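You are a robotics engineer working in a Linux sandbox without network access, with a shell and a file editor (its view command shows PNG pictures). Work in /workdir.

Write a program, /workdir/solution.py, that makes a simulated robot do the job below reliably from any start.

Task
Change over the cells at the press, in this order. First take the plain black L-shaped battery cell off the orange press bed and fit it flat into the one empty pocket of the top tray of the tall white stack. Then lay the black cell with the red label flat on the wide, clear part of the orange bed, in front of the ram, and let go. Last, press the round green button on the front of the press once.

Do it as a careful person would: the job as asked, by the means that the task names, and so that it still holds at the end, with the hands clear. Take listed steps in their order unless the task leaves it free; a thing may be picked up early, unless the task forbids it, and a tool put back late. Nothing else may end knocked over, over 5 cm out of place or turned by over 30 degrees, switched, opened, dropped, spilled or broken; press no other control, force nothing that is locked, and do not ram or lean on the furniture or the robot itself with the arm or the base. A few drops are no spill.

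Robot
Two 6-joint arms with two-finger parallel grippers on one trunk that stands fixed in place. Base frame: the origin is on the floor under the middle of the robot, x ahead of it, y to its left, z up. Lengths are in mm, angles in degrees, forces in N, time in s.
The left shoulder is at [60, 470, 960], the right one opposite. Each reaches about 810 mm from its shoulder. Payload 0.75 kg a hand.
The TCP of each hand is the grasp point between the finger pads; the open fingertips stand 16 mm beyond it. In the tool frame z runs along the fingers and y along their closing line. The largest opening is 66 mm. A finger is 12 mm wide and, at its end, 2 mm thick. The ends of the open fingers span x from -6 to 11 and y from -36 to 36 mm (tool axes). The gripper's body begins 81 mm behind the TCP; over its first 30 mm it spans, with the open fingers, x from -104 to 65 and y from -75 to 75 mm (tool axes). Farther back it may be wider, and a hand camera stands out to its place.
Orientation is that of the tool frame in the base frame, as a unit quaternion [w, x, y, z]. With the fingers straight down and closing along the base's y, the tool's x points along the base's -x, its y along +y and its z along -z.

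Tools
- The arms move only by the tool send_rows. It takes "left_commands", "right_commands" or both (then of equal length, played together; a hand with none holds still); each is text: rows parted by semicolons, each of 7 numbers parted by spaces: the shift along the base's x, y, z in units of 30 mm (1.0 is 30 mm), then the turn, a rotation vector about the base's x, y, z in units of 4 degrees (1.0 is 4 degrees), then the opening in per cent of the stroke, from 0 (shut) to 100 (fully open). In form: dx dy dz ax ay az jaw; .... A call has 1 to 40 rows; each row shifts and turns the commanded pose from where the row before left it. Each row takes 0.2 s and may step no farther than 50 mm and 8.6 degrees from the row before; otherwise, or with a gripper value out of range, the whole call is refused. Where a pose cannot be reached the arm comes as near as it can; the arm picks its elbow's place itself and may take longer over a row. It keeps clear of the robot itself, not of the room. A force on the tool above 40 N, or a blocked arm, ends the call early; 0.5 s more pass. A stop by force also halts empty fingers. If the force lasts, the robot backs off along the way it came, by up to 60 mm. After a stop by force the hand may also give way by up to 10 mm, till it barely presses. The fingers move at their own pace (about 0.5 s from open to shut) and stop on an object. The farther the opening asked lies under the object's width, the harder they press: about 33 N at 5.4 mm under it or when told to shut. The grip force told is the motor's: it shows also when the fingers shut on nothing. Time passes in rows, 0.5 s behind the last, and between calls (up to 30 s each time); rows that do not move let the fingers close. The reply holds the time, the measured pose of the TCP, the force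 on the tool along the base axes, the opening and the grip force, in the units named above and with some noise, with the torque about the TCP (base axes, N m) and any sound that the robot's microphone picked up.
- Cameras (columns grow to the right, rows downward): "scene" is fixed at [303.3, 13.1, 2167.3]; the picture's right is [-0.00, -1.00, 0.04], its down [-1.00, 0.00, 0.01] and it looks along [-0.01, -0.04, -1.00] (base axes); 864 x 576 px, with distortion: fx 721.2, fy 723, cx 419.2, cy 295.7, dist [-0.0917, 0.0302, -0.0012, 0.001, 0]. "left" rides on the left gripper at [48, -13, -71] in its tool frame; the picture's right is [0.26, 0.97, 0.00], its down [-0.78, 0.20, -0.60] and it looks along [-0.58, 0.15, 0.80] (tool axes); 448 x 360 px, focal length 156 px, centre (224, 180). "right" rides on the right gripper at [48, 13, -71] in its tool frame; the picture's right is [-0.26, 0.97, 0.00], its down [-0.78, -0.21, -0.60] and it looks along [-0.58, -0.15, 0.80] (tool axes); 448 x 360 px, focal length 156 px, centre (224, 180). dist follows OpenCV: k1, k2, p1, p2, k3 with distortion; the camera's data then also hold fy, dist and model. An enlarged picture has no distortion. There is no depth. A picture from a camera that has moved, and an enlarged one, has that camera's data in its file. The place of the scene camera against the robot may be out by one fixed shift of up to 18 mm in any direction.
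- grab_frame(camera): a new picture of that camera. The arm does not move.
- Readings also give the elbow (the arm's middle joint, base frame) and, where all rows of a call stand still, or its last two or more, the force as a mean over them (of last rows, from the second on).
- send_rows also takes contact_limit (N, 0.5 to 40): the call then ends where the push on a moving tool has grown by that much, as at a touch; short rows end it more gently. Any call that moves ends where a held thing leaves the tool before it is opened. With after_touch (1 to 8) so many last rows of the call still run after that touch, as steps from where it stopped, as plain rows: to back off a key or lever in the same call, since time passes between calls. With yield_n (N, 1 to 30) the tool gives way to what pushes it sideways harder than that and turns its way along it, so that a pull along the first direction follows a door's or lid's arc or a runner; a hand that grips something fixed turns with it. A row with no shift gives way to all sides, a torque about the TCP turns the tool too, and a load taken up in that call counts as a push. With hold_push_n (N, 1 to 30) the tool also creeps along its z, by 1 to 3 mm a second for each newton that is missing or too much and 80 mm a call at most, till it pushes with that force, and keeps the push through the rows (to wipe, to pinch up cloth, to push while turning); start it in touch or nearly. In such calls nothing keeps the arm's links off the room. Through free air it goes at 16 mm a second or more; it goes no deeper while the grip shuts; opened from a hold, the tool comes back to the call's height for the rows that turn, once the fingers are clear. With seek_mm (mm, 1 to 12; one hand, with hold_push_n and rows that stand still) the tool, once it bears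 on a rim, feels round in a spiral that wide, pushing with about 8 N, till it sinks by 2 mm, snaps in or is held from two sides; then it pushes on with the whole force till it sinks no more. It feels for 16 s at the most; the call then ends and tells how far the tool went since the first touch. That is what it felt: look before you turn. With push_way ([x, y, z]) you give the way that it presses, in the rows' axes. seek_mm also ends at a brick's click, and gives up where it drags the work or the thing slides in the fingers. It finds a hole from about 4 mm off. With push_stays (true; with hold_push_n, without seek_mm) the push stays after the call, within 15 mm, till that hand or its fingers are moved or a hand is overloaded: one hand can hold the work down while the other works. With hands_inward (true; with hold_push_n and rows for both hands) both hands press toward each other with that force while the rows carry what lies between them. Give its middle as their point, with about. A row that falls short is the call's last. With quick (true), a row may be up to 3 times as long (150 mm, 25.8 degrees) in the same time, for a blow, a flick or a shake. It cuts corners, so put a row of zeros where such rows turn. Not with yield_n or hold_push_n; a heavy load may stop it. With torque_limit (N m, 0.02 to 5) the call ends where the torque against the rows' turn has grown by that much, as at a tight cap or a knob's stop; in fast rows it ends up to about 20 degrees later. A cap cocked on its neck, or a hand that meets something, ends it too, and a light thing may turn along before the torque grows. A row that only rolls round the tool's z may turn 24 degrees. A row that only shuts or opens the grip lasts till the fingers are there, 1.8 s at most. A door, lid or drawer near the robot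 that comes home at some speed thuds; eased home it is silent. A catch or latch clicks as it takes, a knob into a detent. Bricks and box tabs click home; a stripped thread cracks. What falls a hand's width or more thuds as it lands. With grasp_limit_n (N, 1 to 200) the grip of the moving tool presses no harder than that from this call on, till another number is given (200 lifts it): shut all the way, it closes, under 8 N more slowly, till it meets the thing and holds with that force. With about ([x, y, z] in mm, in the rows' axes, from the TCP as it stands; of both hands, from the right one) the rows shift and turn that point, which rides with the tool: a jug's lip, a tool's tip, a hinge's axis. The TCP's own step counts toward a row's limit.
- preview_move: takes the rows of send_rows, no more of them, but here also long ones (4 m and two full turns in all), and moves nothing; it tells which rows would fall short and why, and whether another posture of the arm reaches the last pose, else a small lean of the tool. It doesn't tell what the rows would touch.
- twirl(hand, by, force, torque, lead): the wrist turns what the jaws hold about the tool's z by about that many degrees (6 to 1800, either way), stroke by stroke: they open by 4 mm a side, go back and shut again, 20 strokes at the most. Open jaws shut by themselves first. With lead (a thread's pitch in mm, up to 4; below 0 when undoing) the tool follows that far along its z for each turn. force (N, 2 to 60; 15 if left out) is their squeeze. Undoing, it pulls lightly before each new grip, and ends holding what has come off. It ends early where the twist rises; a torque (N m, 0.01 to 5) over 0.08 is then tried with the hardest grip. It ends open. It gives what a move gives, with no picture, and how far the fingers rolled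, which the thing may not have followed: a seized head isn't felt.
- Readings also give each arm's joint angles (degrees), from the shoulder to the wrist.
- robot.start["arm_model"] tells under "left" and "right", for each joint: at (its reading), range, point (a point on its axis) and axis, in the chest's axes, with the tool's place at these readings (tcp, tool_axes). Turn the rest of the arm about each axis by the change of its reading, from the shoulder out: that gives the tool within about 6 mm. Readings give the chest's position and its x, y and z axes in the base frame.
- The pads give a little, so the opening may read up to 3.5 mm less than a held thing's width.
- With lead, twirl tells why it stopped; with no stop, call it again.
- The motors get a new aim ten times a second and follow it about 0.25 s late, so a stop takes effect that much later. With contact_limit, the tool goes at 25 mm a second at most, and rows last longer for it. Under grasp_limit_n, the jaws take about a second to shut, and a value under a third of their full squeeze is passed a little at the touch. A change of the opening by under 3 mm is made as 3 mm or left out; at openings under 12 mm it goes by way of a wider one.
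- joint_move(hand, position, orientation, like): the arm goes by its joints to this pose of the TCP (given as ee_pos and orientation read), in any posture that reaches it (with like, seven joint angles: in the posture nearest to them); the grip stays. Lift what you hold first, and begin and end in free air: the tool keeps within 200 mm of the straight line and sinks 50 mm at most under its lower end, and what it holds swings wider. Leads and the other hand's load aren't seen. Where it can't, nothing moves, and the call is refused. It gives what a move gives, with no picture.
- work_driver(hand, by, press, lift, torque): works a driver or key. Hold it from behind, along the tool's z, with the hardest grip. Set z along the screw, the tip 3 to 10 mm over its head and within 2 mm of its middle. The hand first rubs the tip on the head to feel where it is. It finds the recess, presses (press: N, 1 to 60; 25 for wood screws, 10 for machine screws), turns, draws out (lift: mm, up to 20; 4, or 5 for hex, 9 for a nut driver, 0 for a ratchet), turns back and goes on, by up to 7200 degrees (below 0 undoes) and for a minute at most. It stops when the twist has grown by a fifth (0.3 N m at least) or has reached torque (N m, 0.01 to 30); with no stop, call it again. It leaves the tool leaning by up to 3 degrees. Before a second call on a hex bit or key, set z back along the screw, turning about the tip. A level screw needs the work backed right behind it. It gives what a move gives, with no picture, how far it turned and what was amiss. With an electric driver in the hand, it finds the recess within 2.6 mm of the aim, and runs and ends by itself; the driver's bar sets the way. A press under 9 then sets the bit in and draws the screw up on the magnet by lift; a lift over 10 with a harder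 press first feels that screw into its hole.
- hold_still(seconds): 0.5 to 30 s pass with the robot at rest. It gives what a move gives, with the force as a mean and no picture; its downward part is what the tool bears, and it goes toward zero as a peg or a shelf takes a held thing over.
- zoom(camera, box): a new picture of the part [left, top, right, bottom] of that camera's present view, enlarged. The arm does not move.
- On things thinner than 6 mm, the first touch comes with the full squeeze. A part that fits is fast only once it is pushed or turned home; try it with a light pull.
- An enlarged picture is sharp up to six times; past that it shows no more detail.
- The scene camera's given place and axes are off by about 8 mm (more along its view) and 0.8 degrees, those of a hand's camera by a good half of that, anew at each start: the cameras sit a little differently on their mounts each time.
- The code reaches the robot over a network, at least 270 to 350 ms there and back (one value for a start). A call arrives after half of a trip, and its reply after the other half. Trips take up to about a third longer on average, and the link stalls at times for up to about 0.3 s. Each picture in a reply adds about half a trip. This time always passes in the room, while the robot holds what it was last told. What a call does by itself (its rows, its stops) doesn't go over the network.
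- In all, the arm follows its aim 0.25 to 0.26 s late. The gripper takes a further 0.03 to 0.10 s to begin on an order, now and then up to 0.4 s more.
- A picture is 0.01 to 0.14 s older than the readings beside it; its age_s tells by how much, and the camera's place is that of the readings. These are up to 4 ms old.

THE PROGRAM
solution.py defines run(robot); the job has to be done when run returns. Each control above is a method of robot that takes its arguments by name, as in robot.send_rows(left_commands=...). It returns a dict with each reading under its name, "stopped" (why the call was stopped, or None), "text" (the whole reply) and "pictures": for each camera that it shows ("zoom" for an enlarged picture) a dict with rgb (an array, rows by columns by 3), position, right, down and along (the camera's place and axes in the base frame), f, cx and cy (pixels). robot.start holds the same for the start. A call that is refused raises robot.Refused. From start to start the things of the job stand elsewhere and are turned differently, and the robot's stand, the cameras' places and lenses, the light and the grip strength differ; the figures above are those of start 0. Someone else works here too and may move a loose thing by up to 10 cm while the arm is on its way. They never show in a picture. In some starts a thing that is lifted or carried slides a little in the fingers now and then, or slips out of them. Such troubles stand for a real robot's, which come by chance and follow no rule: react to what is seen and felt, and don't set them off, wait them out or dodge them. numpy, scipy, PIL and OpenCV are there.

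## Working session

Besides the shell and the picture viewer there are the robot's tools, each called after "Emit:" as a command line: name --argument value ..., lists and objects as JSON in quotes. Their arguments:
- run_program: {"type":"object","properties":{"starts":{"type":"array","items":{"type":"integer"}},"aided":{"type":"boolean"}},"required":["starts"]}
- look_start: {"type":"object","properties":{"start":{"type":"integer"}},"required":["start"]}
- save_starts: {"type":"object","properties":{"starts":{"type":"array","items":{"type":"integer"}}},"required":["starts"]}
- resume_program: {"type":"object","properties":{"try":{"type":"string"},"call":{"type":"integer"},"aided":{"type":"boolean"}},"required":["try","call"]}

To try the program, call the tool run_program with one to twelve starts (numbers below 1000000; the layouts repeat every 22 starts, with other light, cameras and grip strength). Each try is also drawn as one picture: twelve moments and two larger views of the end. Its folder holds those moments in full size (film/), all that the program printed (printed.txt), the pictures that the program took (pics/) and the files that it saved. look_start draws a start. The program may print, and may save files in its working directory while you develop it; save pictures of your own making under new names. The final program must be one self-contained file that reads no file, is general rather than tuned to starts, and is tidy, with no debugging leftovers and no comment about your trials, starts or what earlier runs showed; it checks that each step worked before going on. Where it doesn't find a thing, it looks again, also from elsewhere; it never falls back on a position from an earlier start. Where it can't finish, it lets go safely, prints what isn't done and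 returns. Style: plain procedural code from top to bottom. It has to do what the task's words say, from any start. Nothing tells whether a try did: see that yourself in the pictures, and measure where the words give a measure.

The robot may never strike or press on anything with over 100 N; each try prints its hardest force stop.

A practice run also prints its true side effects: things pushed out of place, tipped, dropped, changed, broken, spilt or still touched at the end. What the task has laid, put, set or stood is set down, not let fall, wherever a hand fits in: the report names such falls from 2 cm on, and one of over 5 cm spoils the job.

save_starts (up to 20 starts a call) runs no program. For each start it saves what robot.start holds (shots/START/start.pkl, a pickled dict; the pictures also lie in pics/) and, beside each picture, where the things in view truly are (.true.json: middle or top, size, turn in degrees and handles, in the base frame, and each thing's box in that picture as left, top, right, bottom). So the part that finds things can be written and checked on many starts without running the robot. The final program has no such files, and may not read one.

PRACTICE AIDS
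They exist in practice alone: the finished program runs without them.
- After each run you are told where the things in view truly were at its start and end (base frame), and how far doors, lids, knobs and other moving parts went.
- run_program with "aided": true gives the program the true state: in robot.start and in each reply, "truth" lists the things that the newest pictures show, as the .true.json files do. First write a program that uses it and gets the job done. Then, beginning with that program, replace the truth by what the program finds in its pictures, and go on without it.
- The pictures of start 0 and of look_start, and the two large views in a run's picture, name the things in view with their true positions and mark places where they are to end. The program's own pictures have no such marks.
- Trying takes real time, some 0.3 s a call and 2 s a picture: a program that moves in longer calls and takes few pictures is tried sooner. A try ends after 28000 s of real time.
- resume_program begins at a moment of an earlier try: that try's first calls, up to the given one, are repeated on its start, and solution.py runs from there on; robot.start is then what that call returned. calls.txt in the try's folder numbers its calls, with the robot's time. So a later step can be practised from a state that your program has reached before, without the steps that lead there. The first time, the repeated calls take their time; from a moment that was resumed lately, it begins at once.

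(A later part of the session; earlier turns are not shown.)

```bash
cd /workdir; sed -n 1,420p solution.py
```

```text
"""Cell changeover at the press.

The left hand moves the plain cell from the press bed into the empty tray pocket, the right
hand lays the red-label cell on the bed and then presses the green button once.

The scene camera finds the things roughly. The arms' readings are some degrees off, so each
hand then measures its own place by fitting known outlines in its camera's pictures.
Poses are 4 x 4 matrices; lengths are in mm and angles in degrees.
"""
import cv2
import numpy as np
from numpy.linalg import inv, norm
from scipy.optimize import least_squares
from scipy.spatial.transform import Rotation

# Heights of the surfaces that a cell can lie on, and the area in which things are sought.
LEVEL = {"bed": 875.0, "tray": 860.0, "bench": 760.0}
WORK_MIDDLE = [420.0, 0.0]
WORK_REACH = 520.0

# A cell, seen from above in its own frame: x along the long arm, the tabs toward +y.
CELL = np.array([[10.4, 28.7], [10.4, 5.6], [-49, 5.6], [-49, -30.5], [49, -30.5], [49, 28.7]])
CELL_RIMS = (1.9, 3.5)
CELL_HULL = np.array([[x, y, z] for x, y in [(-49, -31), (49, -31), (49, 44), (11, 44), (-49, 6)]
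                      for z in (0, 5)])
LABEL = np.array([[x, y, 4] for x in range(-28, -1, 2) for y in range(-19, -6, 2)])
BARE_FACE = LABEL + [42, 0, 0]
GRIP_POINT = np.array([0.0, -12.5, 1.5])
GRIP_WIDTH = 36.0

# The tray's pockets about its middle, turned like the cells in them.
POCKETS = np.array([[x, y, 0.0] for x in (-62, 62) for y in (-99, 0, 99)])
STACK_BOX = ([-132, -165, -100], [132, 165, 7])

# The press, in a frame on the middle of its bed's top, x toward the ram.
BED = np.array([[-68, -117], [68, -117], [68, 117], [-68, 117], [-68, -117]])
BED_THICK = 10.0
CLEAR_SPOT = np.array([0.0, 48.0, 0.0])
CLEAR_REACH = 62.0
PRESS_BOXES = [([74, -123, -115], [170, 123, 131]), ([96, -30, 131], [170, 60, 190]),
               ([-46, -57, 0], [68, -19, 15]), ([-68, -117, -65], [74, 117, 0]),
               ([-77, -130, -115], [74, 130, -63])]

# The green button on the press. In its own frame x points up and z out of its face;
# the stroke counter is given in that frame, and so is the lean of the hand that presses it.
BUTTON = np.array([-61.0, -60.0, -39.0])
BUTTON_RADIUS = 10.9
COUNTER = ([-14, 72, -6], [14, 134, -6])
BUTTON_LEAN = -28

# The hand, in its tool frame. Finger points are for the +y finger with the jaws shut.
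STROKE = 66.0
TIP = np.array([3.0, 0.0, 16.0])
TIP_HALF_WIDTH = 4.9
FINGER_EDGES = [([8.2, 2.8, 14.5], [12.3, 11.8, -6], [1, 1, 0], 14),
                ([5.9, 0, 16], [0.1, 0, 16], [0, -1, 1], 8),
                ([-2.6, 0.15, 14], [-12.7, 2.95, -14], [-1, -1, 0], 14)]
FINGER_HULL = np.array([[7.9, 0, 16], [7.9, 2.1, 16], [-1.9, 0, 16], [-1.9, 2.1, 16], [16, 0, -27],
                        [18, 34, -32], [-18, 0, -27], [-18, 30, -27], [22, 36, -62], [22, 0, -62],
                        [-24, 0, -62], [-24, 36, -62]])
HAND_BOXES = [([-24, -75, -100], [24, 75, -81]), ([-104, -23, -128], [-60, 23, -83]),
              ([38, -27, -95], [66, 27, -68]), ([-22, -69, -81], [22, 69, -30]),
              ([-35, -35, -200], [35, 35, -100])]
HAND_POINTS = np.array([[x, y, z] for a, b in HAND_BOXES for x in np.linspace(a[0], b[0], 3)
                        for y in np.linspace(a[1], b[1], 7) for z in np.linspace(a[2], b[2], 3)])
OPEN_FINGERS = np.vstack([(FINGER_HULL + [0, STROKE / 2, 0]) * [1, side, 1] for side in (-1, 1)])

# The arm: which of the seven readings are joints, how far each joint's command has to lead
# it before it moves, and the least bend of the elbow at which the arm still steers well,
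# with the distance from shoulder to wrist at that bend.
JOINTS = [0, 1, 3, 4, 5, 6]
FRICTION_LEAD = np.array([0.17, 1.05, 0.42, 0.1, 0.18, 0.1])
LEAST_ELBOW = 36.0
ARM_LENGTH = 591.0
EASING = (0.45, 0.75, 0.92, 1.0)

# The longest shift of one row: in free air, onto the button, and off it without a bounce.
FULL_PACE = 48.0
PRESS_PACE = 1.2
RELEASE_PACE = 0.8

# How high over a surface the hand travels, and how far before the button it lines up.
HOVER = 35.0
STANDOFF = 18.0


# ---------------------------------------------------------------- poses

def pose(shift=(0, 0, 0), turn=(0, 0, 0)):
    """The pose with this position and this rotation vector."""
    result = np.eye(4)
    result[:3, :3] = Rotation.from_rotvec(turn, degrees=True).as_matrix()
    result[:3, 3] = shift
    return result


def apply(frame, points):
    return np.asarray(points, float) @ frame[:3, :3].T + frame[:3, 3]


def difference(start, end):
    """The shift and the rotation vector, in base axes, that lead from one pose to another."""
    turn = Rotation.from_matrix(end[:3, :3] @ start[:3, :3].T).as_rotvec(degrees=True)
    return np.concatenate([end[:3, 3] - start[:3, 3], turn])


def displaced(frame, change):
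    """The pose shifted and turned about its own origin, in base axes."""
    result = pose(frame[:3, 3] + change[:3], change[3:])
    result[:3, :3] = result[:3, :3] @ frame[:3, :3]
    return result


def raised(frame, height):
    return pose([0, 0, height]) @ frame


def yawed(frame, angle):
    return displaced(frame, [0, 0, 0, 0, 0, angle])


def heading(frame):
    """How far a pose is turned about the vertical, told by its y axis."""
    return np.degrees(np.arctan2(-frame[0, 1], frame[1, 1]))


def hand_pose(tip, yaw, lean=0.0):
    """Fingers down with their tips at a point. At yaw 0 the camera is on the robot's side;
    a positive lean tips the hand about its closing line toward the camera's side."""
    return pose(tip, [0, 0, yaw]) @ pose(turn=[0, 180 - lean, 0]) @ pose(-TIP)


# ---------------------------------------------------------------- arms

def make_arm(robot, hand, obstacles):
    """All that is known of one arm. 'error' leads from its read pose to its true one, and
    'command' holds the orientation that its motors were last told."""
    start = robot.start
    model = start["arm_model"][hand]
    chest = np.eye(4)
    chest[:3, :3] = np.transpose(start["chest axes"])
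    chest[:3, 3] = start["chest position"]
    axes = np.array(model["axis"])[JOINTS] @ chest[:3, :3].T
    arm = {"robot": robot, "hand": hand, "reply": start, "side": 1 if hand == "left" else -1,
           "axes": axes / norm(axes, axis=1, keepdims=True),
           "pivots": apply(chest, np.array(model["point"])[JOINTS]),
           "zero": np.array(model["at"])[JOINTS], "range": np.array(model["range"])[JOINTS],
           "lead": np.zeros(6), "error": np.zeros(6), "opening": STROKE, "calibrated": False,
           "obstacles": obstacles, "sounds": ""}
    arm["home"] = arm["command"] = read_pose(arm)
    arm["mount"] = inv(arm["home"]) @ camera_pose(start["pictures"][hand])
    return arm


def reading(arm, name):
    return np.array(arm["reply"][f"{arm['hand']}_{name}"], float)


def read_pose(arm):
    result = pose(reading(arm, "ee_pos"))
    result[:3, :3] = Rotation.from_quat(np.roll(reading(arm, "orientation"), -1)).as_matrix()
    return result


def true_pose(arm):
    return displaced(read_pose(arm), arm["error"])


def bearing(arm, point):
    """The direction in which a point lies from the arm's shoulder."""
    return np.degrees(np.arctan2(point[1] - arm["pivots"][0, 1], point[0] - arm["pivots"][0, 0]))


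def forward(arm, angles):
    """The tool's pose at these joint angles, and its change per degree of each joint."""
    turns = Rotation.from_rotvec(arm["axes"] * (angles - arm["zero"])[:, None], degrees=True)
    frame, axes, pivots = np.eye(4), [], []
    for axis, pivot, turn in zip(arm["axes"], arm["pivots"], turns.as_matrix()):
        axes.append(frame[:3, :3] @ axis)
        pivots.append(apply(frame, pivot))
        joint = np.eye(4)
        joint[:3, :3], joint[:3, 3] = turn, pivot - turn @ pivot
        frame = frame @ joint
    frame = frame @ arm["home"]
    sweep = np.radians(np.cross(axes, frame[:3, 3] - pivots))
    return frame, np.hstack([sweep, axes]).T


def solve(arm, goal, angles):
    """Joint angles, near the given ones, that bring the read pose as near the goal as can be."""
    low, high = arm["range"].T + [[3], [-3]]
    low[2], low[5], high[5] = LEAST_ELBOW - 15, -np.inf, np.inf
    for _ in range(15):
        frame, rates = forward(arm, angles)
        change = np.linalg.lstsq(rates, difference(frame, goal), rcond=1e-4)[0]
        last, angles = angles, np.clip(angles + change / max(1, abs(change).max() / 30), low, high)
        if abs(angles - last).max() < 0.02:
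            break
    return angles


def joints(arm):
    return solve(arm, read_pose(arm), reading(arm, "joint angles")[JOINTS])


def posture(arm, goal):
    """The joint angles for a true pose, elbow up and with the wrist's roll within a half turn."""
    goal = displaced(goal, -arm["error"])
    waist = -arm["side"] * bearing(arm, goal[:3, 3])
    angles = solve(arm, goal, np.array([waist, 20, 80, 0, 80, waist + arm["side"] * heading(goal)]))
    angles[5] = (angles[5] + 180) % 360 - 180
    return angles


def within_reach(arm, goal):
    """The pose, drawn toward the shoulder as far as the arm's length demands."""
    wrist = apply(displaced(goal, -arm["error"]) @ inv(arm["home"]), arm["pivots"][4])
    x, y, z = wrist - arm["pivots"][1]
    excess = 1 - np.sqrt(max(ARM_LENGTH ** 2 - z ** 2, 0)) / np.hypot(x, y)
    return pose(max(excess, 0) * np.array([-x, -y, 0])) @ goal


def trace(arm, goals):
    """The joint angles along straight lines through true poses, kept within reach. The hand turns
    about the vertical, so that what it holds stays level, and the way round that the wrist allows."""
    here, path = true_pose(arm), [joints(arm)]
    for goal in goals:
        end = within_reach(arm, goal)
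        swing = posture(arm, end) - path[-1]
        yaw = heading(end) - heading(here)
        yaw += 360 * round((arm["side"] * (swing[5] - swing[0]) - yaw) / 360)
        change = difference(here, yawed(end, -yaw))
        count = int(max(norm(change[:3]) / 25, (norm(change[3:]) + abs(yaw)) / 7)) + 1
        for part in np.arange(1, count + 1) / count:
            point = within_reach(arm, yawed(displaced(here, part * change), part * yaw))
            path.append(solve(arm, displaced(point, -arm["error"]), path[-1]))
        here = end
    return path


def send(arm, steps, pace=FULL_PACE):
    """Play steps (shift and rotation vector); returns whether they were cut short."""
    rows = []
    for change in steps:
        count = int(max(norm(change[:3]) / pace, norm(change[3:]) / 8.4)) + 1
        numbers = [*change[:3] / count / 30, *change[3:] / count / 4, 100 * arm["opening"] / STROKE]
        rows += [" ".join(f"{number:.4f}" for number in numbers)] * count
    for first in range(0, len(rows), 40):
        commands = {arm["hand"] + "_commands": ";".join(rows[first:first + 40])}
        try:
            reply = arm["reply"] = arm["robot"].send_rows(**commands)
        except arm["robot"].Refused:
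            return True
        arm["sounds"] += " ".join(line for line in reply["text"].split("\n") if "heard" in line)
        if reply["stopped"] or "out of reach" in reply["text"]:
            return True
    return False


def move(arm, *goals, touch=False, pace=FULL_PACE):
    """Go through true poses, leading each joint by its friction; returns whether it was stopped.
    With 'touch' the last pose may lie behind a surface, on which the hand then rests."""
    path, lead = trace(arm, goals), arm["lead"]
    path[-1:] = [path[-2] + part * (path[-1] - path[-2]) for part in EASING]
    aims = [forward(arm, path[0] + lead)[0]]
    for last, angles in zip(path, path[1:]):
        lead = np.clip(lead + 20 * (angles - last), -FRICTION_LEAD, FRICTION_LEAD)
        aims.append(forward(arm, angles + lead)[0])
    sag = difference(aims[0], arm["command"])
    aims = [displaced(aim, sag) for aim in aims]
    stopped = send(arm, [difference(*pair) for pair in zip(aims, aims[1:])] + [np.zeros(6)] * 2, pace)
    reached = joints(arm)
    arm["lead"], arm["command"] = lead + path[-1] - reached, aims[-1]
    if stopped:
        arm["lead"], arm["command"] = np.zeros(6), read_pose(arm)
    elif not touch:
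        stuck = np.clip(arm["lead"], -FRICTION_LEAD, FRICTION_LEAD)
        arm["lead"] = np.where(abs(reached - path[0]) > 0.3, lead, stuck)
    return stopped


def back_off(arm, shift):
    """Draw the hand back slowly and straight. A lead for friction would make it waver."""
    aim = pose(shift) @ forward(arm, joints(arm) + arm["lead"])[0]
    stopped = send(arm, [np.append(shift, [0, 0, 0])], RELEASE_PACE)
    arm["lead"] = np.zeros(6) if stopped else solve(arm, aim, joints(arm)) - joints(arm)


def clearance(arm, points):
    """The least distance between points in the room and the obstacles found so far."""
    least = np.inf
    for frame, low, high in arm["obstacles"]:
        local = apply(inv(frame), points)
        gap = np.maximum(low - local, local - high)
        least = min(least, (norm(np.maximum(gap, 0), axis=1) + np.minimum(gap.max(1), 0)).min())
    return least


def above_obstacles(arm, goal):
    """The pose, raised till the hand and its open fingers are well clear of the obstacles."""
    while clearance(arm, apply(goal, np.vstack([HAND_POINTS, OPEN_FINGERS]))) < 25:
        goal = within_reach(arm, raised(goal, 10))
    return goal


def strain(arm, angles):
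    """0 for an easy posture; it grows near obstacles and near the limits of the joints."""
    body = apply(displaced(forward(arm, angles)[0], arm["error"]), HAND_POINTS)
    return (max(0, 12 - clearance(arm, body)) ** 2 / 4 + max(0, LEAST_ELBOW + 8 - angles[2]) ** 2 / 8
            + max(0, abs(angles[5]) - 155) ** 2 / 8)


def travel(arm, goal):
    """Go up, across and down to a pose, turning at the end of the way that has more room."""
    here, best = true_pose(arm), None
    for rise in (0, 40, 80):
        top = max(here[2, 3], goal[2, 3]) + rise
        start, end = raised(here, top - here[2, 3]), raised(goal, top - goal[2, 3])
        for place, turn in ((end, start), (start, end)):
            corner = turn.copy()
            corner[:3, 3] = place[:3, 3]
            goals = [start, corner, end, goal]
            cost = max(strain(arm, angles) for angles in trace(arm, goals)) + rise / 20
            if best is None or cost < best[0]:
                best = cost, goals
        if best[0] < rise / 20 + 2:
            break
    return move(arm, *best[1])


def set_opening(arm, opening):
    arm["opening"] = opening
    send(arm, [np.zeros(6)] * 3)


def holding(arm):
    return arm["opening"] < GRIP_WIDTH and abs(reading(arm, "grip_width") - GRIP_WIDTH + 1.5) < 5


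def park(arm):
    """Lift the hand and take it out to its side, clear of the work and of the scene camera's view."""
    here, rest = true_pose(arm), hand_pose([330, 540 * arm["side"], 1060], 0)
    if norm(here[:3, 3] - rest[:3, 3]) > 60:
        lifted = raised(here, max(0, 1000 - here[2, 3]))
        move(arm, lifted, pose(rest[:3, 3] - lifted[:3, 3]) @ lifted, rest)


# ---------------------------------------------------------------- pictures

def camera_pose(picture):
    result = pose(picture["position"])
    axes = np.transpose([picture["right"], picture["down"], picture["along"]])
    result[:3, :3] = Rotation.from_matrix(axes).as_matrix()
    return result


def pixels(picture, points):
    """Where points, given in the camera's frame, show in the picture."""
    middle = np.array([picture["cx"], picture["cy"]]) - 0.5
    return points[..., :2] / np.maximum(points[..., 2:], 1.0) * picture["f"] + middle


def sample(image, places, outside=None):
    places = np.clip(places, -1e4, 1e4).astype(np.float32)
    border = cv2.BORDER_REPLICATE if outside is None else cv2.BORDER_CONSTANT
    return cv2.remap(image, places[..., 0], places[..., 1], cv2.INTER_LINEAR,
                     borderMode=border, borderValue=outside or 0)


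def take(robot, camera, points=None):
    """A picture without distortion, enlarged round points given in the camera's frame.
    Its 'eye' is the camera's pose and its 'clear' marks the pixels that are not hidden."""
    whole = robot.start["pictures"][camera]
    size = np.array(whole["rgb"].shape[1::-1])
    corner, span = np.zeros(2), size
    if points is not None:
        places = np.clip(pixels(whole, points), 0, size)
        low, high = places.min(0), places.max(0)
        span = size * np.clip(((high - low) / size).max(), 0.2, 1)
        corner = np.clip((low + high - span) / 2, 0, size - span)
    box = [int(round(edge)) for edge in (*corner, *(corner + span))]
    picture = dict(robot.zoom(camera=camera, box=box)["pictures"]["zoom"])
    picture["eye"] = camera_pose(picture)
    picture["clear"] = np.ones(picture["rgb"].shape[:2], np.float32)
    return picture


def hide(picture, points, margin):
    """Leave out the part of a picture that a body covers, given by its corners in the room."""
    corners = pixels(picture, apply(inv(picture["eye"]), points)).clip(-2e4, 2e4).astype(np.int32)
    picture["clear"] = picture["clear"].copy()
    hull = cv2.convexHull(corners)
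    cv2.fillConvexPoly(picture["clear"], hull, 0)
    cv2.polylines(picture["clear"], [hull], True, 0, int(2 * picture["f"] * np.radians(margin)) + 1)


def look_down(robot):
    """The scene camera's picture of the work area."""
    area = [[WORK_MIDDLE[0] + x, WORK_MIDDLE[1] + y, LEVEL["bench"]]
            for x in (-WORK_REACH / 2, WORK_REACH / 2) for y in (-WORK_REACH, WORK_REACH)]
    return take(robot, "scene", apply(inv(camera_pose(robot.start["pictures"]["scene"])), area))


def look(arm):
    """A picture of the hand's camera, with the fingers left out."""
    picture, tool = take(arm["robot"], arm["hand"]), true_pose(arm)
    picture["eye"] = tool @ arm["mount"]
    finger = FINGER_HULL + [0, reading(arm, "grip_width") / 2, 0]
    for side in (-1, 1):
        hide(picture, apply(tool, finger * [1, side, 1]), 1.3 if arm["calibrated"] else 4.5)
    return picture


def contrast(picture, ground):
    """An image in which that ground is bright and a black thing on it is dark."""
    red, green, blue = cv2.split(picture["rgb"].astype(np.float32))
    if ground == "bed":
        return red - blue
    if ground in ("bench", "button"):
        return 3 * np.maximum(green - (red + blue) / 2, -12)
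```

```bash
cd /workdir; sed -n 420,740p solution.py
```

```text
        return 3 * np.maximum(green - (red + blue) / 2, -12)
    return 100 * np.log((red + green + blue) / 3 + 10)


def unlikeness(picture, cell):
    """An image that is dark where the picture has the colour of this cell, whatever lies round it."""
    rgb = picture["rgb"].astype(np.float32)
    face = sample(rgb, pixels(picture, apply(inv(picture["eye"]) @ cell, BARE_FACE))[None])[0]
    return norm(rgb - np.median(face, axis=0), axis=2)


def ground_map(picture, ground):
    """+1 where the picture shows that ground's colour, -1 where it shows something else."""
    red, green, blue = cv2.split(cv2.GaussianBlur(picture["rgb"].astype(np.float32), (0, 0), 1))
    white = np.minimum(np.minimum(red, green), blue)
    greenness = (green - np.maximum(red, blue)) / (green + 10)
    shares = {"bed": ((red - blue) / (red + 20) - 0.28) / 0.08,
              "tray": (white / np.percentile(white, 97) - 0.52) / 0.08,
              "bench": (greenness - 0.03) / 0.05, "button": (greenness - 0.3) / 0.08}
    shares["any"] = np.max([shares["bed"], shares["tray"], shares["bench"]], axis=0)
    return np.clip(shares[ground], -1, 1) * picture["clear"]


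def search(picture, ground, shapes, place, reach, turn):
    """Match flat shapes in the plane of 'place', within a reach and a turn of it. Each shape
    is an outline with what is expected inside and round it: the ground (+) or not (-).
    Returns the best pose and its score, which is 1 for a whole and perfect match."""
    grain = 2.0 if reach < 150 else 3.0
    half = int((max(norm(shape[0], axis=1).max() for shape in shapes) + 12) / grain)
    cells = int(reach / grain)
    x, y = np.meshgrid(*[np.arange(-cells - half, cells + half + 1) * grain] * 2)
    places = pixels(picture, apply(inv(picture["eye"]) @ place, np.dstack([x, y, 0 * x])))
    view = sample(ground_map(picture, ground), places, outside=0.0)
    pattern = np.zeros((2 * half + 1,) * 2, np.float32)
    for corners, inside, around in shapes:
        inner = np.zeros(pattern.shape, np.uint8)
        cv2.fillPoly(inner, [np.round((corners / grain + half) * 16).astype(np.int32)], 1, shift=4)
        ring = (cv2.distanceTransform(1 - inner, cv2.DIST_L2, 3) * grain <= 10) & (inner == 0)
        pattern += (inside * (inner / inner.sum()) + around * ring / ring.sum()) / 2 / len(shapes)

    def match(yaw):
        turned = cv2.warpAffine(pattern, cv2.getRotationMatrix2D((half, half), -yaw, 1), pattern.shape)
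        scores = cv2.matchTemplate(view, turned, cv2.TM_CCORR)
        row, column = np.unravel_index(scores.argmax(), scores.shape)
        return float(scores.max()), (column - cells) * grain, (row - cells) * grain, yaw

    rough = max(match(float(yaw)) for yaw in range(-turn, turn + 1, 5))
    score, x, y, yaw = max(match(rough[3] + step) for step in range(-2, 3))
    return place @ pose([x, y, 0], [0, 0, yaw]), score


def outline(shape, low, high, offsets=((0, 0, 0),)):
    """Edge points of slabs: their lower and upper rim, the way along them and the way outward."""
    points, ways = [], []
    for start, end in zip(shape, shape[1:]):
        length = norm(end - start)
        for along in np.arange(3.5, length - 3, 2.5):
            points.append([*(start + (end - start) * along / length), 0])
            ways.append([*(end - start) / length, 0])
    points = np.vstack([np.add(points, offset) for offset in offsets])
    ways = np.tile(ways, (len(offsets), 1))
    return points + [0, 0, low], points + [0, 0, high], ways, np.cross(ways, [0, 0, 1])


def finger_edges(opening):
    points, ways, outward = [], [], []
    for mirror in ([1, -1, 1], [1, 1, 1]):
        for start, end, out, count in FINGER_EDGES:
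            points += list((np.linspace(start, end, count) + [0, opening / 2, 0]) * mirror)
            ways += [np.subtract(end, start) * mirror / norm(np.subtract(end, start))] * count
            outward += [np.multiply(out, mirror)] * count
    return np.array(points), np.array(points), np.array(ways), np.array(outward)


def find_steps(image, places, normals, reach):
    """The strongest rise of the image along each normal: how far off it lies, and its height."""
    offsets = np.arange(-reach - 1.5, reach + 1.6, 0.5)
    lines = places[:, None] + offsets[:, None] * normals[:, None]
    sideways = (normals[:, ::-1] * [1, -1])[:, None]
    profile = np.mean([sample(image, lines + k * sideways) for k in (-2, -1, 0, 1, 2)], axis=0)
    rise = profile[:, 4:] - profile[:, :-4]
    peak = rise[:, 1:-1].argmax(axis=1) + 1
    before, top, after = (rise[np.arange(len(rise)), peak + k] for k in (-1, 0, 1))
    fine = np.clip((before - after) / np.minimum(before - 2 * top + after, -1e-6), -2, 2) / 4
    return offsets[2:-2][peak] + fine, top * (top >= np.maximum(before, after))


def fit(picture, image, edges, guess, doubt):
    """Refine a thing's pose so that its edges lie on rises of the image. 'doubt' tells how far
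    the guess may be off along and about the thing's axes. Returns the pose, the share of the
    visible edge points that agree with it, and their number."""
    low, high, ways, outward = edges
    start, doubt = inv(picture["eye"]) @ guess, np.array(doubt, float)
    change = np.zeros(6)
    for reach in (doubt[:3].max() + 2) * np.array([1, 0.7, 0.45, 0.3, 0.15, 0, 0]):
        frame = start @ pose(change[:3], change[3:])
        facing = np.sum((inv(frame)[:3, 3] - high) * outward, axis=1) > 0
        points = np.where(facing[:, None], low, high)
        places = pixels(picture, apply(frame, points))
        seen = sample(picture["clear"], places[None], outside=0.0)[0] > 0.99
        seen &= apply(frame, points)[:, 2] > 20
        if seen.sum() < 15:
            return guess, 0.0, 0
        points, places = points[seen], places[seen]
        normals = (pixels(picture, apply(frame, points + ways[seen])) - places)[:, ::-1] * [1, -1]
        away = pixels(picture, apply(frame, points + outward[seen])) - places
        normals *= (np.sign(np.sum(normals * away, axis=1)) / norm(normals, axis=1))[:, None]
        scale = picture["f"] / np.median(apply(frame, points)[:, 2])
        span = max(2.5, reach * scale)
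        offsets, heights = find_steps(image, places, normals, round(span))
        strong = heights > max(8, 0.25 * np.percentile(heights, 70))
        found = places + offsets[:, None] * normals
        noise = max(0.35, 0.15 * scale, (span - 2.5) / 4)

        def misses(trial):
            moved = pixels(picture, apply(start @ pose(trial[:3], trial[3:]), points))
            return np.sum((moved - found) * normals, axis=1)

        def cost(trial):
            gaps = misses(trial)[strong] / noise
            return np.concatenate([np.sign(gaps) * np.sqrt(np.log1p(gaps ** 2)) / 2, trial / doubt])

        change = least_squares(cost, change, x_scale=doubt, max_nfev=15).x
    agree = strong & (abs(misses(change)) < max(1.0, 0.5 * scale))
    return guess @ pose(change[:3], change[3:]), agree.mean(), int(agree.sum())


# ---------------------------------------------------------------- finding things

def work_area(ground, yaw=0):
    return pose([*WORK_MIDDLE, LEVEL[ground]], [0, 0, yaw])


def view_pose(arm, point, distance, lean=15):
    """The hand at a distance from a point, pointing at it from the shoulder's side."""
    return within_reach(arm, hand_pose(point, bearing(arm, point), lean) @ pose([0, 0, -distance]))


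def survey(arm, find, *details):
    """Seek a thing with the scene camera and, failing that, with the hand's from above."""
    park(arm)
    for across in (None, None, 300, 0, -150):
        if across is None:
            found = find(look_down(arm["robot"]), *details)
        else:
            move(arm, view_pose(arm, [WORK_MIDDLE[0], across * arm["side"], LEVEL["bed"]], 230))
            found = find(look(arm), *details)
        if found is not None:
            return found
    return None


def find_bed(picture):
    """The press bed as a ground: its name, its pose and what it looks like."""
    shapes = [(BED, 1, -1)]
    found, score = search(picture, "bed", shapes, work_area("bed"), WORK_REACH, 40)
    if score < 0.45:
        return None
    return {"name": "bed", "pose": found, "reach": 170, "slack": 3.0, "shapes": shapes,
            "colour": "any", "edges": outline(BED, -BED_THICK, 0)}


def match_tray(picture, place, reach):
    """The tray with five cells and an empty pocket, as a ground, with the score of the match."""
    trays = []
    for empty, pocket in enumerate(POCKETS):
        filled = np.delete(POCKETS, empty, axis=0)
        shapes = [(CELL + other[:2], -1, 1) for other in filled] + [(CELL + pocket[:2], 2, 0)]
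        found, score = search(picture, "tray", shapes, place, reach, 5)
        trays.append({"name": "tray", "pose": found, "reach": 160, "slack": 1.2, "shapes": shapes,
                      "edges": outline(CELL, *CELL_RIMS, filled), "filled": filled, "pocket": pocket,
                      "score": score})
    return max(trays, key=lambda tray: tray["score"])


def find_tray(picture):
    cell, _ = search(picture, "tray", [(CELL, -1, 1)], work_area("tray"), WORK_REACH, 180)
    tray = match_tray(picture, work_area("tray", heading(cell)), WORK_REACH)
    return tray if tray["score"] > 0.4 else None


def has_label(picture, cell):
    places = pixels(picture, apply(inv(picture["eye"]) @ cell, LABEL))
    red, green, blue = sample(picture["rgb"].astype(np.float32), places[None])[0].T
    return np.mean(red > 1.35 * np.maximum(green, blue) + 15) > 0.15


def search_cell(picture, ground, place, reach, turn):
    return search(picture, ground.get("colour", ground["name"]), [(CELL, -1, 1)], place, reach, turn)


def match_cell(picture, ground, labelled):
    """The best match of a loose cell, with or without the label, on a ground."""
    picture = dict(picture)
    for pocket in ground.get("filled", []):
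        hide(picture, apply(ground["pose"], CELL_HULL + pocket), 0)
    for _ in range(4):
        rough, score = search_cell(picture, ground, ground["pose"], ground["reach"], 180)
        if score < 0.35:
            break
        cell = measure_cell(picture, ground, rough, [6, 6, 6, 4, 4, 4])
        if cell is not None and has_label(picture, cell) == labelled:
            return cell, score
        hide(picture, apply(rough, CELL_HULL), 0)
    return None, 0.0


def find_cell(picture, grounds, labelled):
    """The ground on which the loose cell lies, and its rough pose."""
    matches = [(*match_cell(picture, ground, labelled), ground) for ground in grounds]
    cell, score, ground = max(matches, key=lambda match: match[1])
    return None if cell is None else (ground, cell)


def fix(arm, picture, ground, anew=False):
    """Correct the hand's error by where the bed or the tray shows in its picture. It is sought
    widely if asked for anew, or if it is not where it was expected."""
    if "edges" not in ground:
        return True
    name, edges = ground["name"], ground["edges"]
    image = contrast(picture, name) * (-1 if name == "bed" else 1)
    fits = []
    for doubt in ([4, 4, 4, 2, 2, 2], [8, 8, 5, 3, 3, 3], [15, 15, 8, 3, 3, 3]):
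        fits.append(fit(picture, image, edges, ground["pose"], doubt))
        if fits[-1][1] > 0.7:
            break
    anew = anew or max(share for _, share, _ in fits) < 0.5
    if anew:
        guess, _ = search(picture, name, ground["shapes"], ground["pose"], 70, 10)
        fits += [fit(picture, image, edges, guess @ pose(turn=tilt), [10, 10, 10, 4, 4, 4])
                 for tilt in ([0, 0, 0], [4, 0, 0], [-4, 0, 0], [0, 4, 0], [0, -4, 0])]
    seen, share, count = max(fits, key=lambda result: result[2])
    if share < 0.5 or count < (40 if anew else 25):
        return False
    arm["error"] = difference(read_pose(arm), ground["pose"] @ inv(seen) @ true_pose(arm))
    ground[arm["hand"]] = arm["error"]
    picture["eye"] = true_pose(arm) @ arm["mount"]
    return True


def recall(arm, ground):
    """Take up the hand's error that was last measured over a ground."""
    arm["error"] = ground.get(arm["hand"], arm["error"])


def measure_cell(picture, ground, guess, doubt):
    """The exact pose of a cell that shows against a ground near the guess, or None."""
    edges = outline(CELL, *CELL_RIMS)
    cell, share, count = fit(picture, contrast(picture, ground["name"]), edges, guess, doubt)
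    if share > 0.7 and count > 25:
        return cell
    cell, share, count = fit(picture, unlikeness(picture, guess), edges, guess, doubt)
    return cell if share > 0.7 and count > 25 else None


def calibrate_camera(arm, ground, spot):
    """Find where the camera sits on the hand from its view of the fingers over a bright spot."""
    fits = []
    for distance in (45, 35, 60):
        travel(arm, view_pose(arm, spot, distance) @ pose([distance / 2 + 10, 0, 0]))
        edges = finger_edges(reading(arm, "grip_width"))
        around = [[x, y, z] for x, z in ((22, 16), (-22, -18)) for y in (-55, 55)]
        picture = take(arm["robot"], arm["hand"], apply(inv(arm["mount"]), around))
        picture["eye"] = arm["mount"]
        image = contrast(picture, ground["name"])
        fits += [fit(picture, image, edges, pose([x, y, z]), [5, 5, 5, 0.5, 0.5, 0.5])
                 for x in (-5, 5) for y in (-4, 4) for z in (-5, 5)]
        fingers, share, _ = max(fits, key=lambda result: result[2])
        if share > 0.6:
            break
    if share > 0.4:
        arm["error"] = ground[arm["hand"]] = difference(read_pose(arm), true_pose(arm) @ fingers)
        arm["mount"], arm["calibrated"] = inv(fingers) @ arm["mount"], True


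def visit_bed(arm, bed):
    """Look at the bed from above and measure the hand's place by it."""
    for distance in (130, 170, 100):
        travel(arm, view_pose(arm, apply(bed["pose"], CLEAR_SPOT / 2), distance))
        if fix(arm, look(arm), bed, anew=True):
            return True
    return False


def visit_tray(arm, rough):
    """Look at the tray from above: which pocket is empty, and where the hand is over it."""
    for distance in (200, 240, 160):
        travel(arm, view_pose(arm, rough["pose"][:3, 3], distance, lean=5))
        picture = look(arm)
        tray = match_tray(picture, rough["pose"], 160)
        pitch = [np.ptp(POCKETS[:, 0]), np.ptp(POCKETS[:, 1]) / 2, 1]
        rows = np.round(apply(inv(rough["pose"]), tray["pose"][:3, 3]) / pitch)
        tray["pose"] = rough["pose"] @ pose(rows * pitch)
        if fix(arm, picture, tray, anew=True):
            check = match_tray(picture, tray["pose"], 6)
            if check["score"] > 0.6 and (check["pocket"] == tray["pocket"]).all():
                return tray
    return None


# ---------------------------------------------------------------- moving a cell

def track_cell(picture, ground, guess):
    """The exact pose of a loose cell that still lies at or near the guess, or None."""
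    cell = measure_cell(picture, ground, guess, [4, 4, 3, 2, 2, 2])
    if cell is None:
        rough, _ = search_cell(picture, ground, guess, 22, 10)
        cell = measure_cell(picture, ground, rough, [6, 6, 6, 4, 4, 4])
    return cell


def locate(arm, grounds, labelled, ground, guess):
    """Find the loose cell: at the guess, then near it, then anywhere.
    Returns its ground, its exact pose and the picture that shows it."""
    if guess is not None:
        picture = look(arm)
        cell = track_cell(picture, ground, guess) if fix(arm, picture, ground) else None
        if cell is not None:
            return ground, cell, picture
    for _ in range(3):
        if guess is None:
```

```bash
cd /workdir; sed -n 740,1020p solution.py
```

```text
        if guess is None:
            ground, guess = survey(arm, find_cell, grounds, labelled) or (None, None)
        if guess is None:
            break
        recall(arm, ground)
        for distance in (110, 150):
            travel(arm, above_obstacles(arm, view_pose(arm, guess[:3, 3], distance)))
            picture = look(arm)
            if fix(arm, picture, ground, anew=True):
                cell, _ = match_cell(picture, ground, labelled)
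                if cell is not None:
                    return ground, cell, picture
        guess = None
    return None, None, None


def plan_grip(arm, cell, targets, picture, ground, failed):
    """Choose how to hold the cell across its long arm, so that the hand has reach and room at
    both ends and the fingertips come down on free ground. Returns the cost, the hand's pose in
    the cell's frame, the opening to come down with, the target and the choice made."""
    free, plans = ground_map(picture, ground["name"]), []
    for flip in (0, 180):
        for lean in (0, 8, -8, 15, -15, 22, 28, -22):
            lift = TIP_HALF_WIDTH * abs(np.sin(np.radians(lean)))
            grip = hand_pose(GRIP_POINT + [0, 0, lift], flip, lean)
            arrival, target = min((strain(arm, posture(arm, raised(place, 10) @ grip)) + rank, rank)
                                  for rank, place in enumerate(targets))
            for aside in (0, -4.5, 4.5, -9, 9):
                opening = min(STROKE, GRIP_WIDTH + 12 + 2 * abs(aside))
                tips = GRIP_POINT + [[x, aside + side * (opening / 2 + 1), 0]
                                     for x in (-5, 0, 5) for side in (-1, 1)]
                places = pixels(picture, apply(inv(picture["eye"]) @ cell, tips))
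                blocked = np.mean(sample(free, places[None], outside=0.0) < -0.5)
                start, choice = pose([0, aside, 0]) @ grip, (flip, lean, aside)
                cost = (strain(arm, posture(arm, raised(cell, 10) @ start)) + arrival + 20 * blocked
                        + ((lean - 5) / 15) ** 2 + abs(aside) / 9 + 6 * failed.count(choice))
                plans.append((cost, start, opening, targets[target], choice))
    return min(plans, key=lambda plan: plan[0])


def pick(arm, cell, grip, opening, ground):
    """Bring the fingertips down on the ground beside the cell, grip it and lift it.
    Returns the cell's pose in the hand, or None with the hand empty and clear."""
    stopped = travel(arm, raised(cell @ grip, HOVER))
    settled, stalled, depth = False, False, 0
    for _ in range(9):
        picture = look(arm)
        fix(arm, picture, ground)
        cell = track_cell(picture, ground, cell)
        if stopped or cell is None:
            break
        along, across, above = apply(inv(cell), true_pose(arm)[:3, 3]) - grip[:3, 3]
        lined_up = abs(along) < 7 and abs(across) < 4
        settled = lined_up and above < (4 if stalled else -0.5)
        if settled:
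            break
        depth = min(depth + 2, 7) if lined_up and above < 18 else 0
        arm["opening"], level = opening, read_pose(arm)[2, 3]
        stopped = move(arm, raised(cell @ grip, -depth or 10), touch=depth > 0)
        stalled = depth > 0 and level - read_pose(arm)[2, 3] < 0.5
    if settled:
        move(arm, true_pose(arm))
        held = inv(true_pose(arm)) @ cell @ pose([0, grip[1, 3] - GRIP_POINT[1], 0])
        set_opening(arm, 0)
        if holding(arm):
            move(arm, raised(true_pose(arm), HOVER))
        if holding(arm):
            return held
    let_go(arm)
    return None


def let_go(arm):
    """Open a little where the hand is, lift it clear and open it fully."""
    if arm["opening"] < GRIP_WIDTH:
        set_opening(arm, GRIP_WIDTH + 4)
    move(arm, raised(true_pose(arm), 12), raised(true_pose(arm), HOVER))
    set_opening(arm, STROKE)


def look_with_cell(arm, ground, held):
    """Measure the hand's pose over the ground; returns the cell's pose in the hand."""
    picture, tool = look(arm), true_pose(arm)
    image, edges = contrast(picture, ground["name"]), outline(CELL, *CELL_RIMS)
    near, far = (fit(picture, image, edges, tool @ held, doubt)
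                 for doubt in ([3, 1.5, 0.7, 1, 1.5, 1], [8, 1.5, 2, 1, 6, 1]))
    cell, share, count = far if far[1] > near[1] + 0.25 else near
    if share > 0.55 and count > 25:
        held = inv(tool) @ cell
    hide(picture, apply(tool @ held, CELL_HULL), 1.5)
    fix(arm, picture, ground)
    return held


def put(arm, held, target, ground):
    """Carry the cell over the target, line it up, set it down and let go.
    Returns False if it left the fingers before that."""
    recall(arm, ground)
    travel(arm, raised(target, HOVER) @ inv(held))
    stalled = False
    for step in range(12):
        if not holding(arm):
            break
        held = look_with_cell(arm, ground, held)
        miss = difference(target, true_pose(arm) @ held)
        off = max(norm(miss[:2]), norm(miss[3:5]) / 2.5, abs(miss[5])) / ground["slack"] / (1 + step / 8)
        if miss[2] < (4.5 if stalled else 2.5) and off < 2:
            break
        down, level = (miss[2] < 18 and off < 1) or step > 9, read_pose(arm)[2, 3]
        move(arm, raised(target, -1.5 if down else 12) @ inv(held), touch=down)
        stalled = down and level - read_pose(arm)[2, 3] < 0.5
    kept = holding(arm)
    let_go(arm)
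    return kept


def lies_in_pocket(cell, pocket):
    corners = apply(inv(pocket) @ cell, np.c_[CELL, 0 * CELL[:, 0]])
    return abs(corners[:, :2] - CELL).max() < 5.5 and corners[:, 2].max() < 2.2


def lies_on_bed(cell, spot):
    corners = apply(inv(spot) @ cell, np.c_[CELL, 0 * CELL[:, 0]])
    return abs(corners[:, :2]).max() < CLEAR_REACH and corners[:, 2].max() < 4


def transfer(arm, labelled, grounds, goal, targets, lies_right):
    """Move a cell to one of the targets on the goal's ground, until it is seen to lie right."""
    ground, cell, failed = None, None, []
    for tries_left in range(12, -1, -1):
        ground, cell, picture = locate(arm, grounds, labelled, ground, cell)
        if cell is None:
            return False
        if ground is goal and lies_right(cell, targets[0]):
            return True
        cost, grip, opening, target, choice = plan_grip(arm, cell, targets, picture, ground, failed)
        if cost > 60 or not tries_left:
            return False
        held = pick(arm, cell, grip, opening, ground)
        if held is None:
            failed.append(choice)
        else:
            ground, cell = (goal, target) if put(arm, held, target, goal) else (None, None)


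# ---------------------------------------------------------------- the button

def look_at(arm, points):
    """An enlarged picture of the hand's camera round points in the room."""
    eye = true_pose(arm) @ arm["mount"]
    picture = take(arm["robot"], arm["hand"], apply(inv(eye), points))
    picture["eye"] = eye
    return picture


def measure_button(arm, guess):
    """The pose of the green disc near a guess, or None."""
    picture = look_at(arm, apply(guess, [[x, y, 0] for x in (-42, 42) for y in (-42, 42)]))
    outward = np.array([[np.cos(angle), np.sin(angle), 0] for angle in np.radians(range(0, 360, 8))])
    rim = BUTTON_RADIUS * outward
    rough, score = search(picture, "button", [(rim[:, :2], 1, -1)], guess, 30, 0)
    rough[:3, :3] = guess[:3, :3]
    edges = rim, rim, np.cross([0, 0, 1], outward), outward
    face, share, _ = fit(picture, -contrast(picture, "button"), edges, rough, [3, 3, 3, 0.3, 0.3, 0.1])
    return face if score > 0.4 and share > 0.6 else None


def read_counter(arm, face):
    """Which parts of the press's stroke counter are lit, at two pixels a millimetre."""
    low, high = COUNTER
    x, y = np.meshgrid(np.arange(low[0], high[0], 0.5), np.arange(low[1], high[1], 0.5), indexing="ij")
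    points = apply(face, np.dstack([x, y, 0 * x + low[2]]))
    picture = look_at(arm, points.reshape(-1, 3))
    red = sample(picture["rgb"], pixels(picture, apply(inv(picture["eye"]), points)))[..., 0]
    return (red > max(120, 0.75 * np.percentile(red, 98))).astype(np.uint8)


def counter_changed(before, after):
    """Whether a digit has changed, however the two views are laid on each other."""
    def unmatched(first, second):
        return int(np.sum(first > cv2.dilate(second, np.ones((3, 3), np.uint8))))

    shifted = [np.roll(after, (x, y), (0, 1)) for x in range(-6, 7) for y in range(-8, 9)]
    least = min(unmatched(before, other) + unmatched(other, before) for other in shifted)
    return min(before.sum(), after.sum()) > 100 and least > 15


def before_button(face, distance):
    """The hand with the leading corner of its fingertips this far before the button's middle."""
    lean = np.radians(abs(BUTTON_LEAN))
    corner = TIP_HALF_WIDTH * np.array([np.cos(lean), 0, -np.sin(lean)])
    return face @ hand_pose([0, 0, distance] - corner, 0, BUTTON_LEAN)


def face_button(arm, face):
    """Line the open fingers up before the button; returns its pose, or None."""
    for step in range(6):
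        move(arm, before_button(face, STANDOFF))
        face = measure_button(arm, face)
        if face is None:
            break
        if norm(difference(true_pose(arm), before_button(face, STANDOFF))[:3]) < 1.5 + step / 2:
            break
    return face


def press_button(arm, bed):
    """Press the green button, and a second time only if the press neither clicked nor counted."""
    expected = bed["pose"] @ pose(BUTTON, [0, -90, 0])
    travel(arm, before_button(expected, 70))
    for distance in (35, 50, 25):
        move(arm, before_button(expected, distance))
        face = measure_button(arm, expected)
        if face is not None:
            break
    done = False
    for depth in (6, 9, 12):
        face = None if face is None else face_button(arm, face)
        if face is None:
            break
        set_opening(arm, 0)
        count, arm["sounds"] = read_counter(arm, face), ""
        move(arm, before_button(face, -depth), touch=True, pace=PRESS_PACE)
        back_off(arm, (STANDOFF + depth) * face[:3, 2])
        move(arm, before_button(face, STANDOFF))
        done = counter_changed(count, read_counter(arm, face)) or "click" in arm["sounds"]
        set_opening(arm, STROKE)
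        if done:
            break
    move(arm, before_button(expected, 70))
    return done


# ---------------------------------------------------------------- the job

def change_over(left, right, obstacles):
    """Do the three steps in their order; returns what is not done, or None."""
    park(left)
    park(right)
    bed = survey(left, find_bed)
    if not bed:
        return "all three steps, as the press bed was not found"
    obstacles += [(bed["pose"], *box) for box in PRESS_BOXES]
    tray = survey(left, find_tray)
    tray = tray and visit_tray(left, tray)
    if not tray:
        return "all three steps, as the empty pocket was not found"
    obstacles.append((tray["pose"], *STACK_BOX))
    bench = {"name": "bench", "pose": work_area("bench"), "reach": WORK_REACH}

    pocket = tray["pose"] @ pose(tray["pocket"])
    calibrate_camera(left, tray, pocket[:3, 3])
    if not transfer(left, False, [bed, tray, bench], tray, [pocket], lies_in_pocket):
        return "all three steps, as the plain cell could not be brought into its pocket"
    park(left)

    spot = bed["pose"] @ pose(CLEAR_SPOT)
    spots = [yawed(spot, yaw) for yaw in (-90, 0, 180, 90)]
    if not visit_bed(right, bed):
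        return "the red-label cell and the button, as the right hand did not find the bed"
    calibrate_camera(right, bed, spot[:3, 3])
    if not transfer(right, True, [bench, bed], bed, spots, lies_on_bed):
        return "the red-label cell and the button, as the cell could not be laid on the bed"

    if not press_button(right, bed):
        return "the green button, as it was not found or the press did not answer to it"
    return None


def run(robot):
    obstacles = []
    left, right = make_arm(robot, "left", obstacles), make_arm(robot, "right", obstacles)
    missing = change_over(left, right, obstacles)
    park(left)
    park(right)
    print(f"Not done: {missing}." if missing else "Done.")
```

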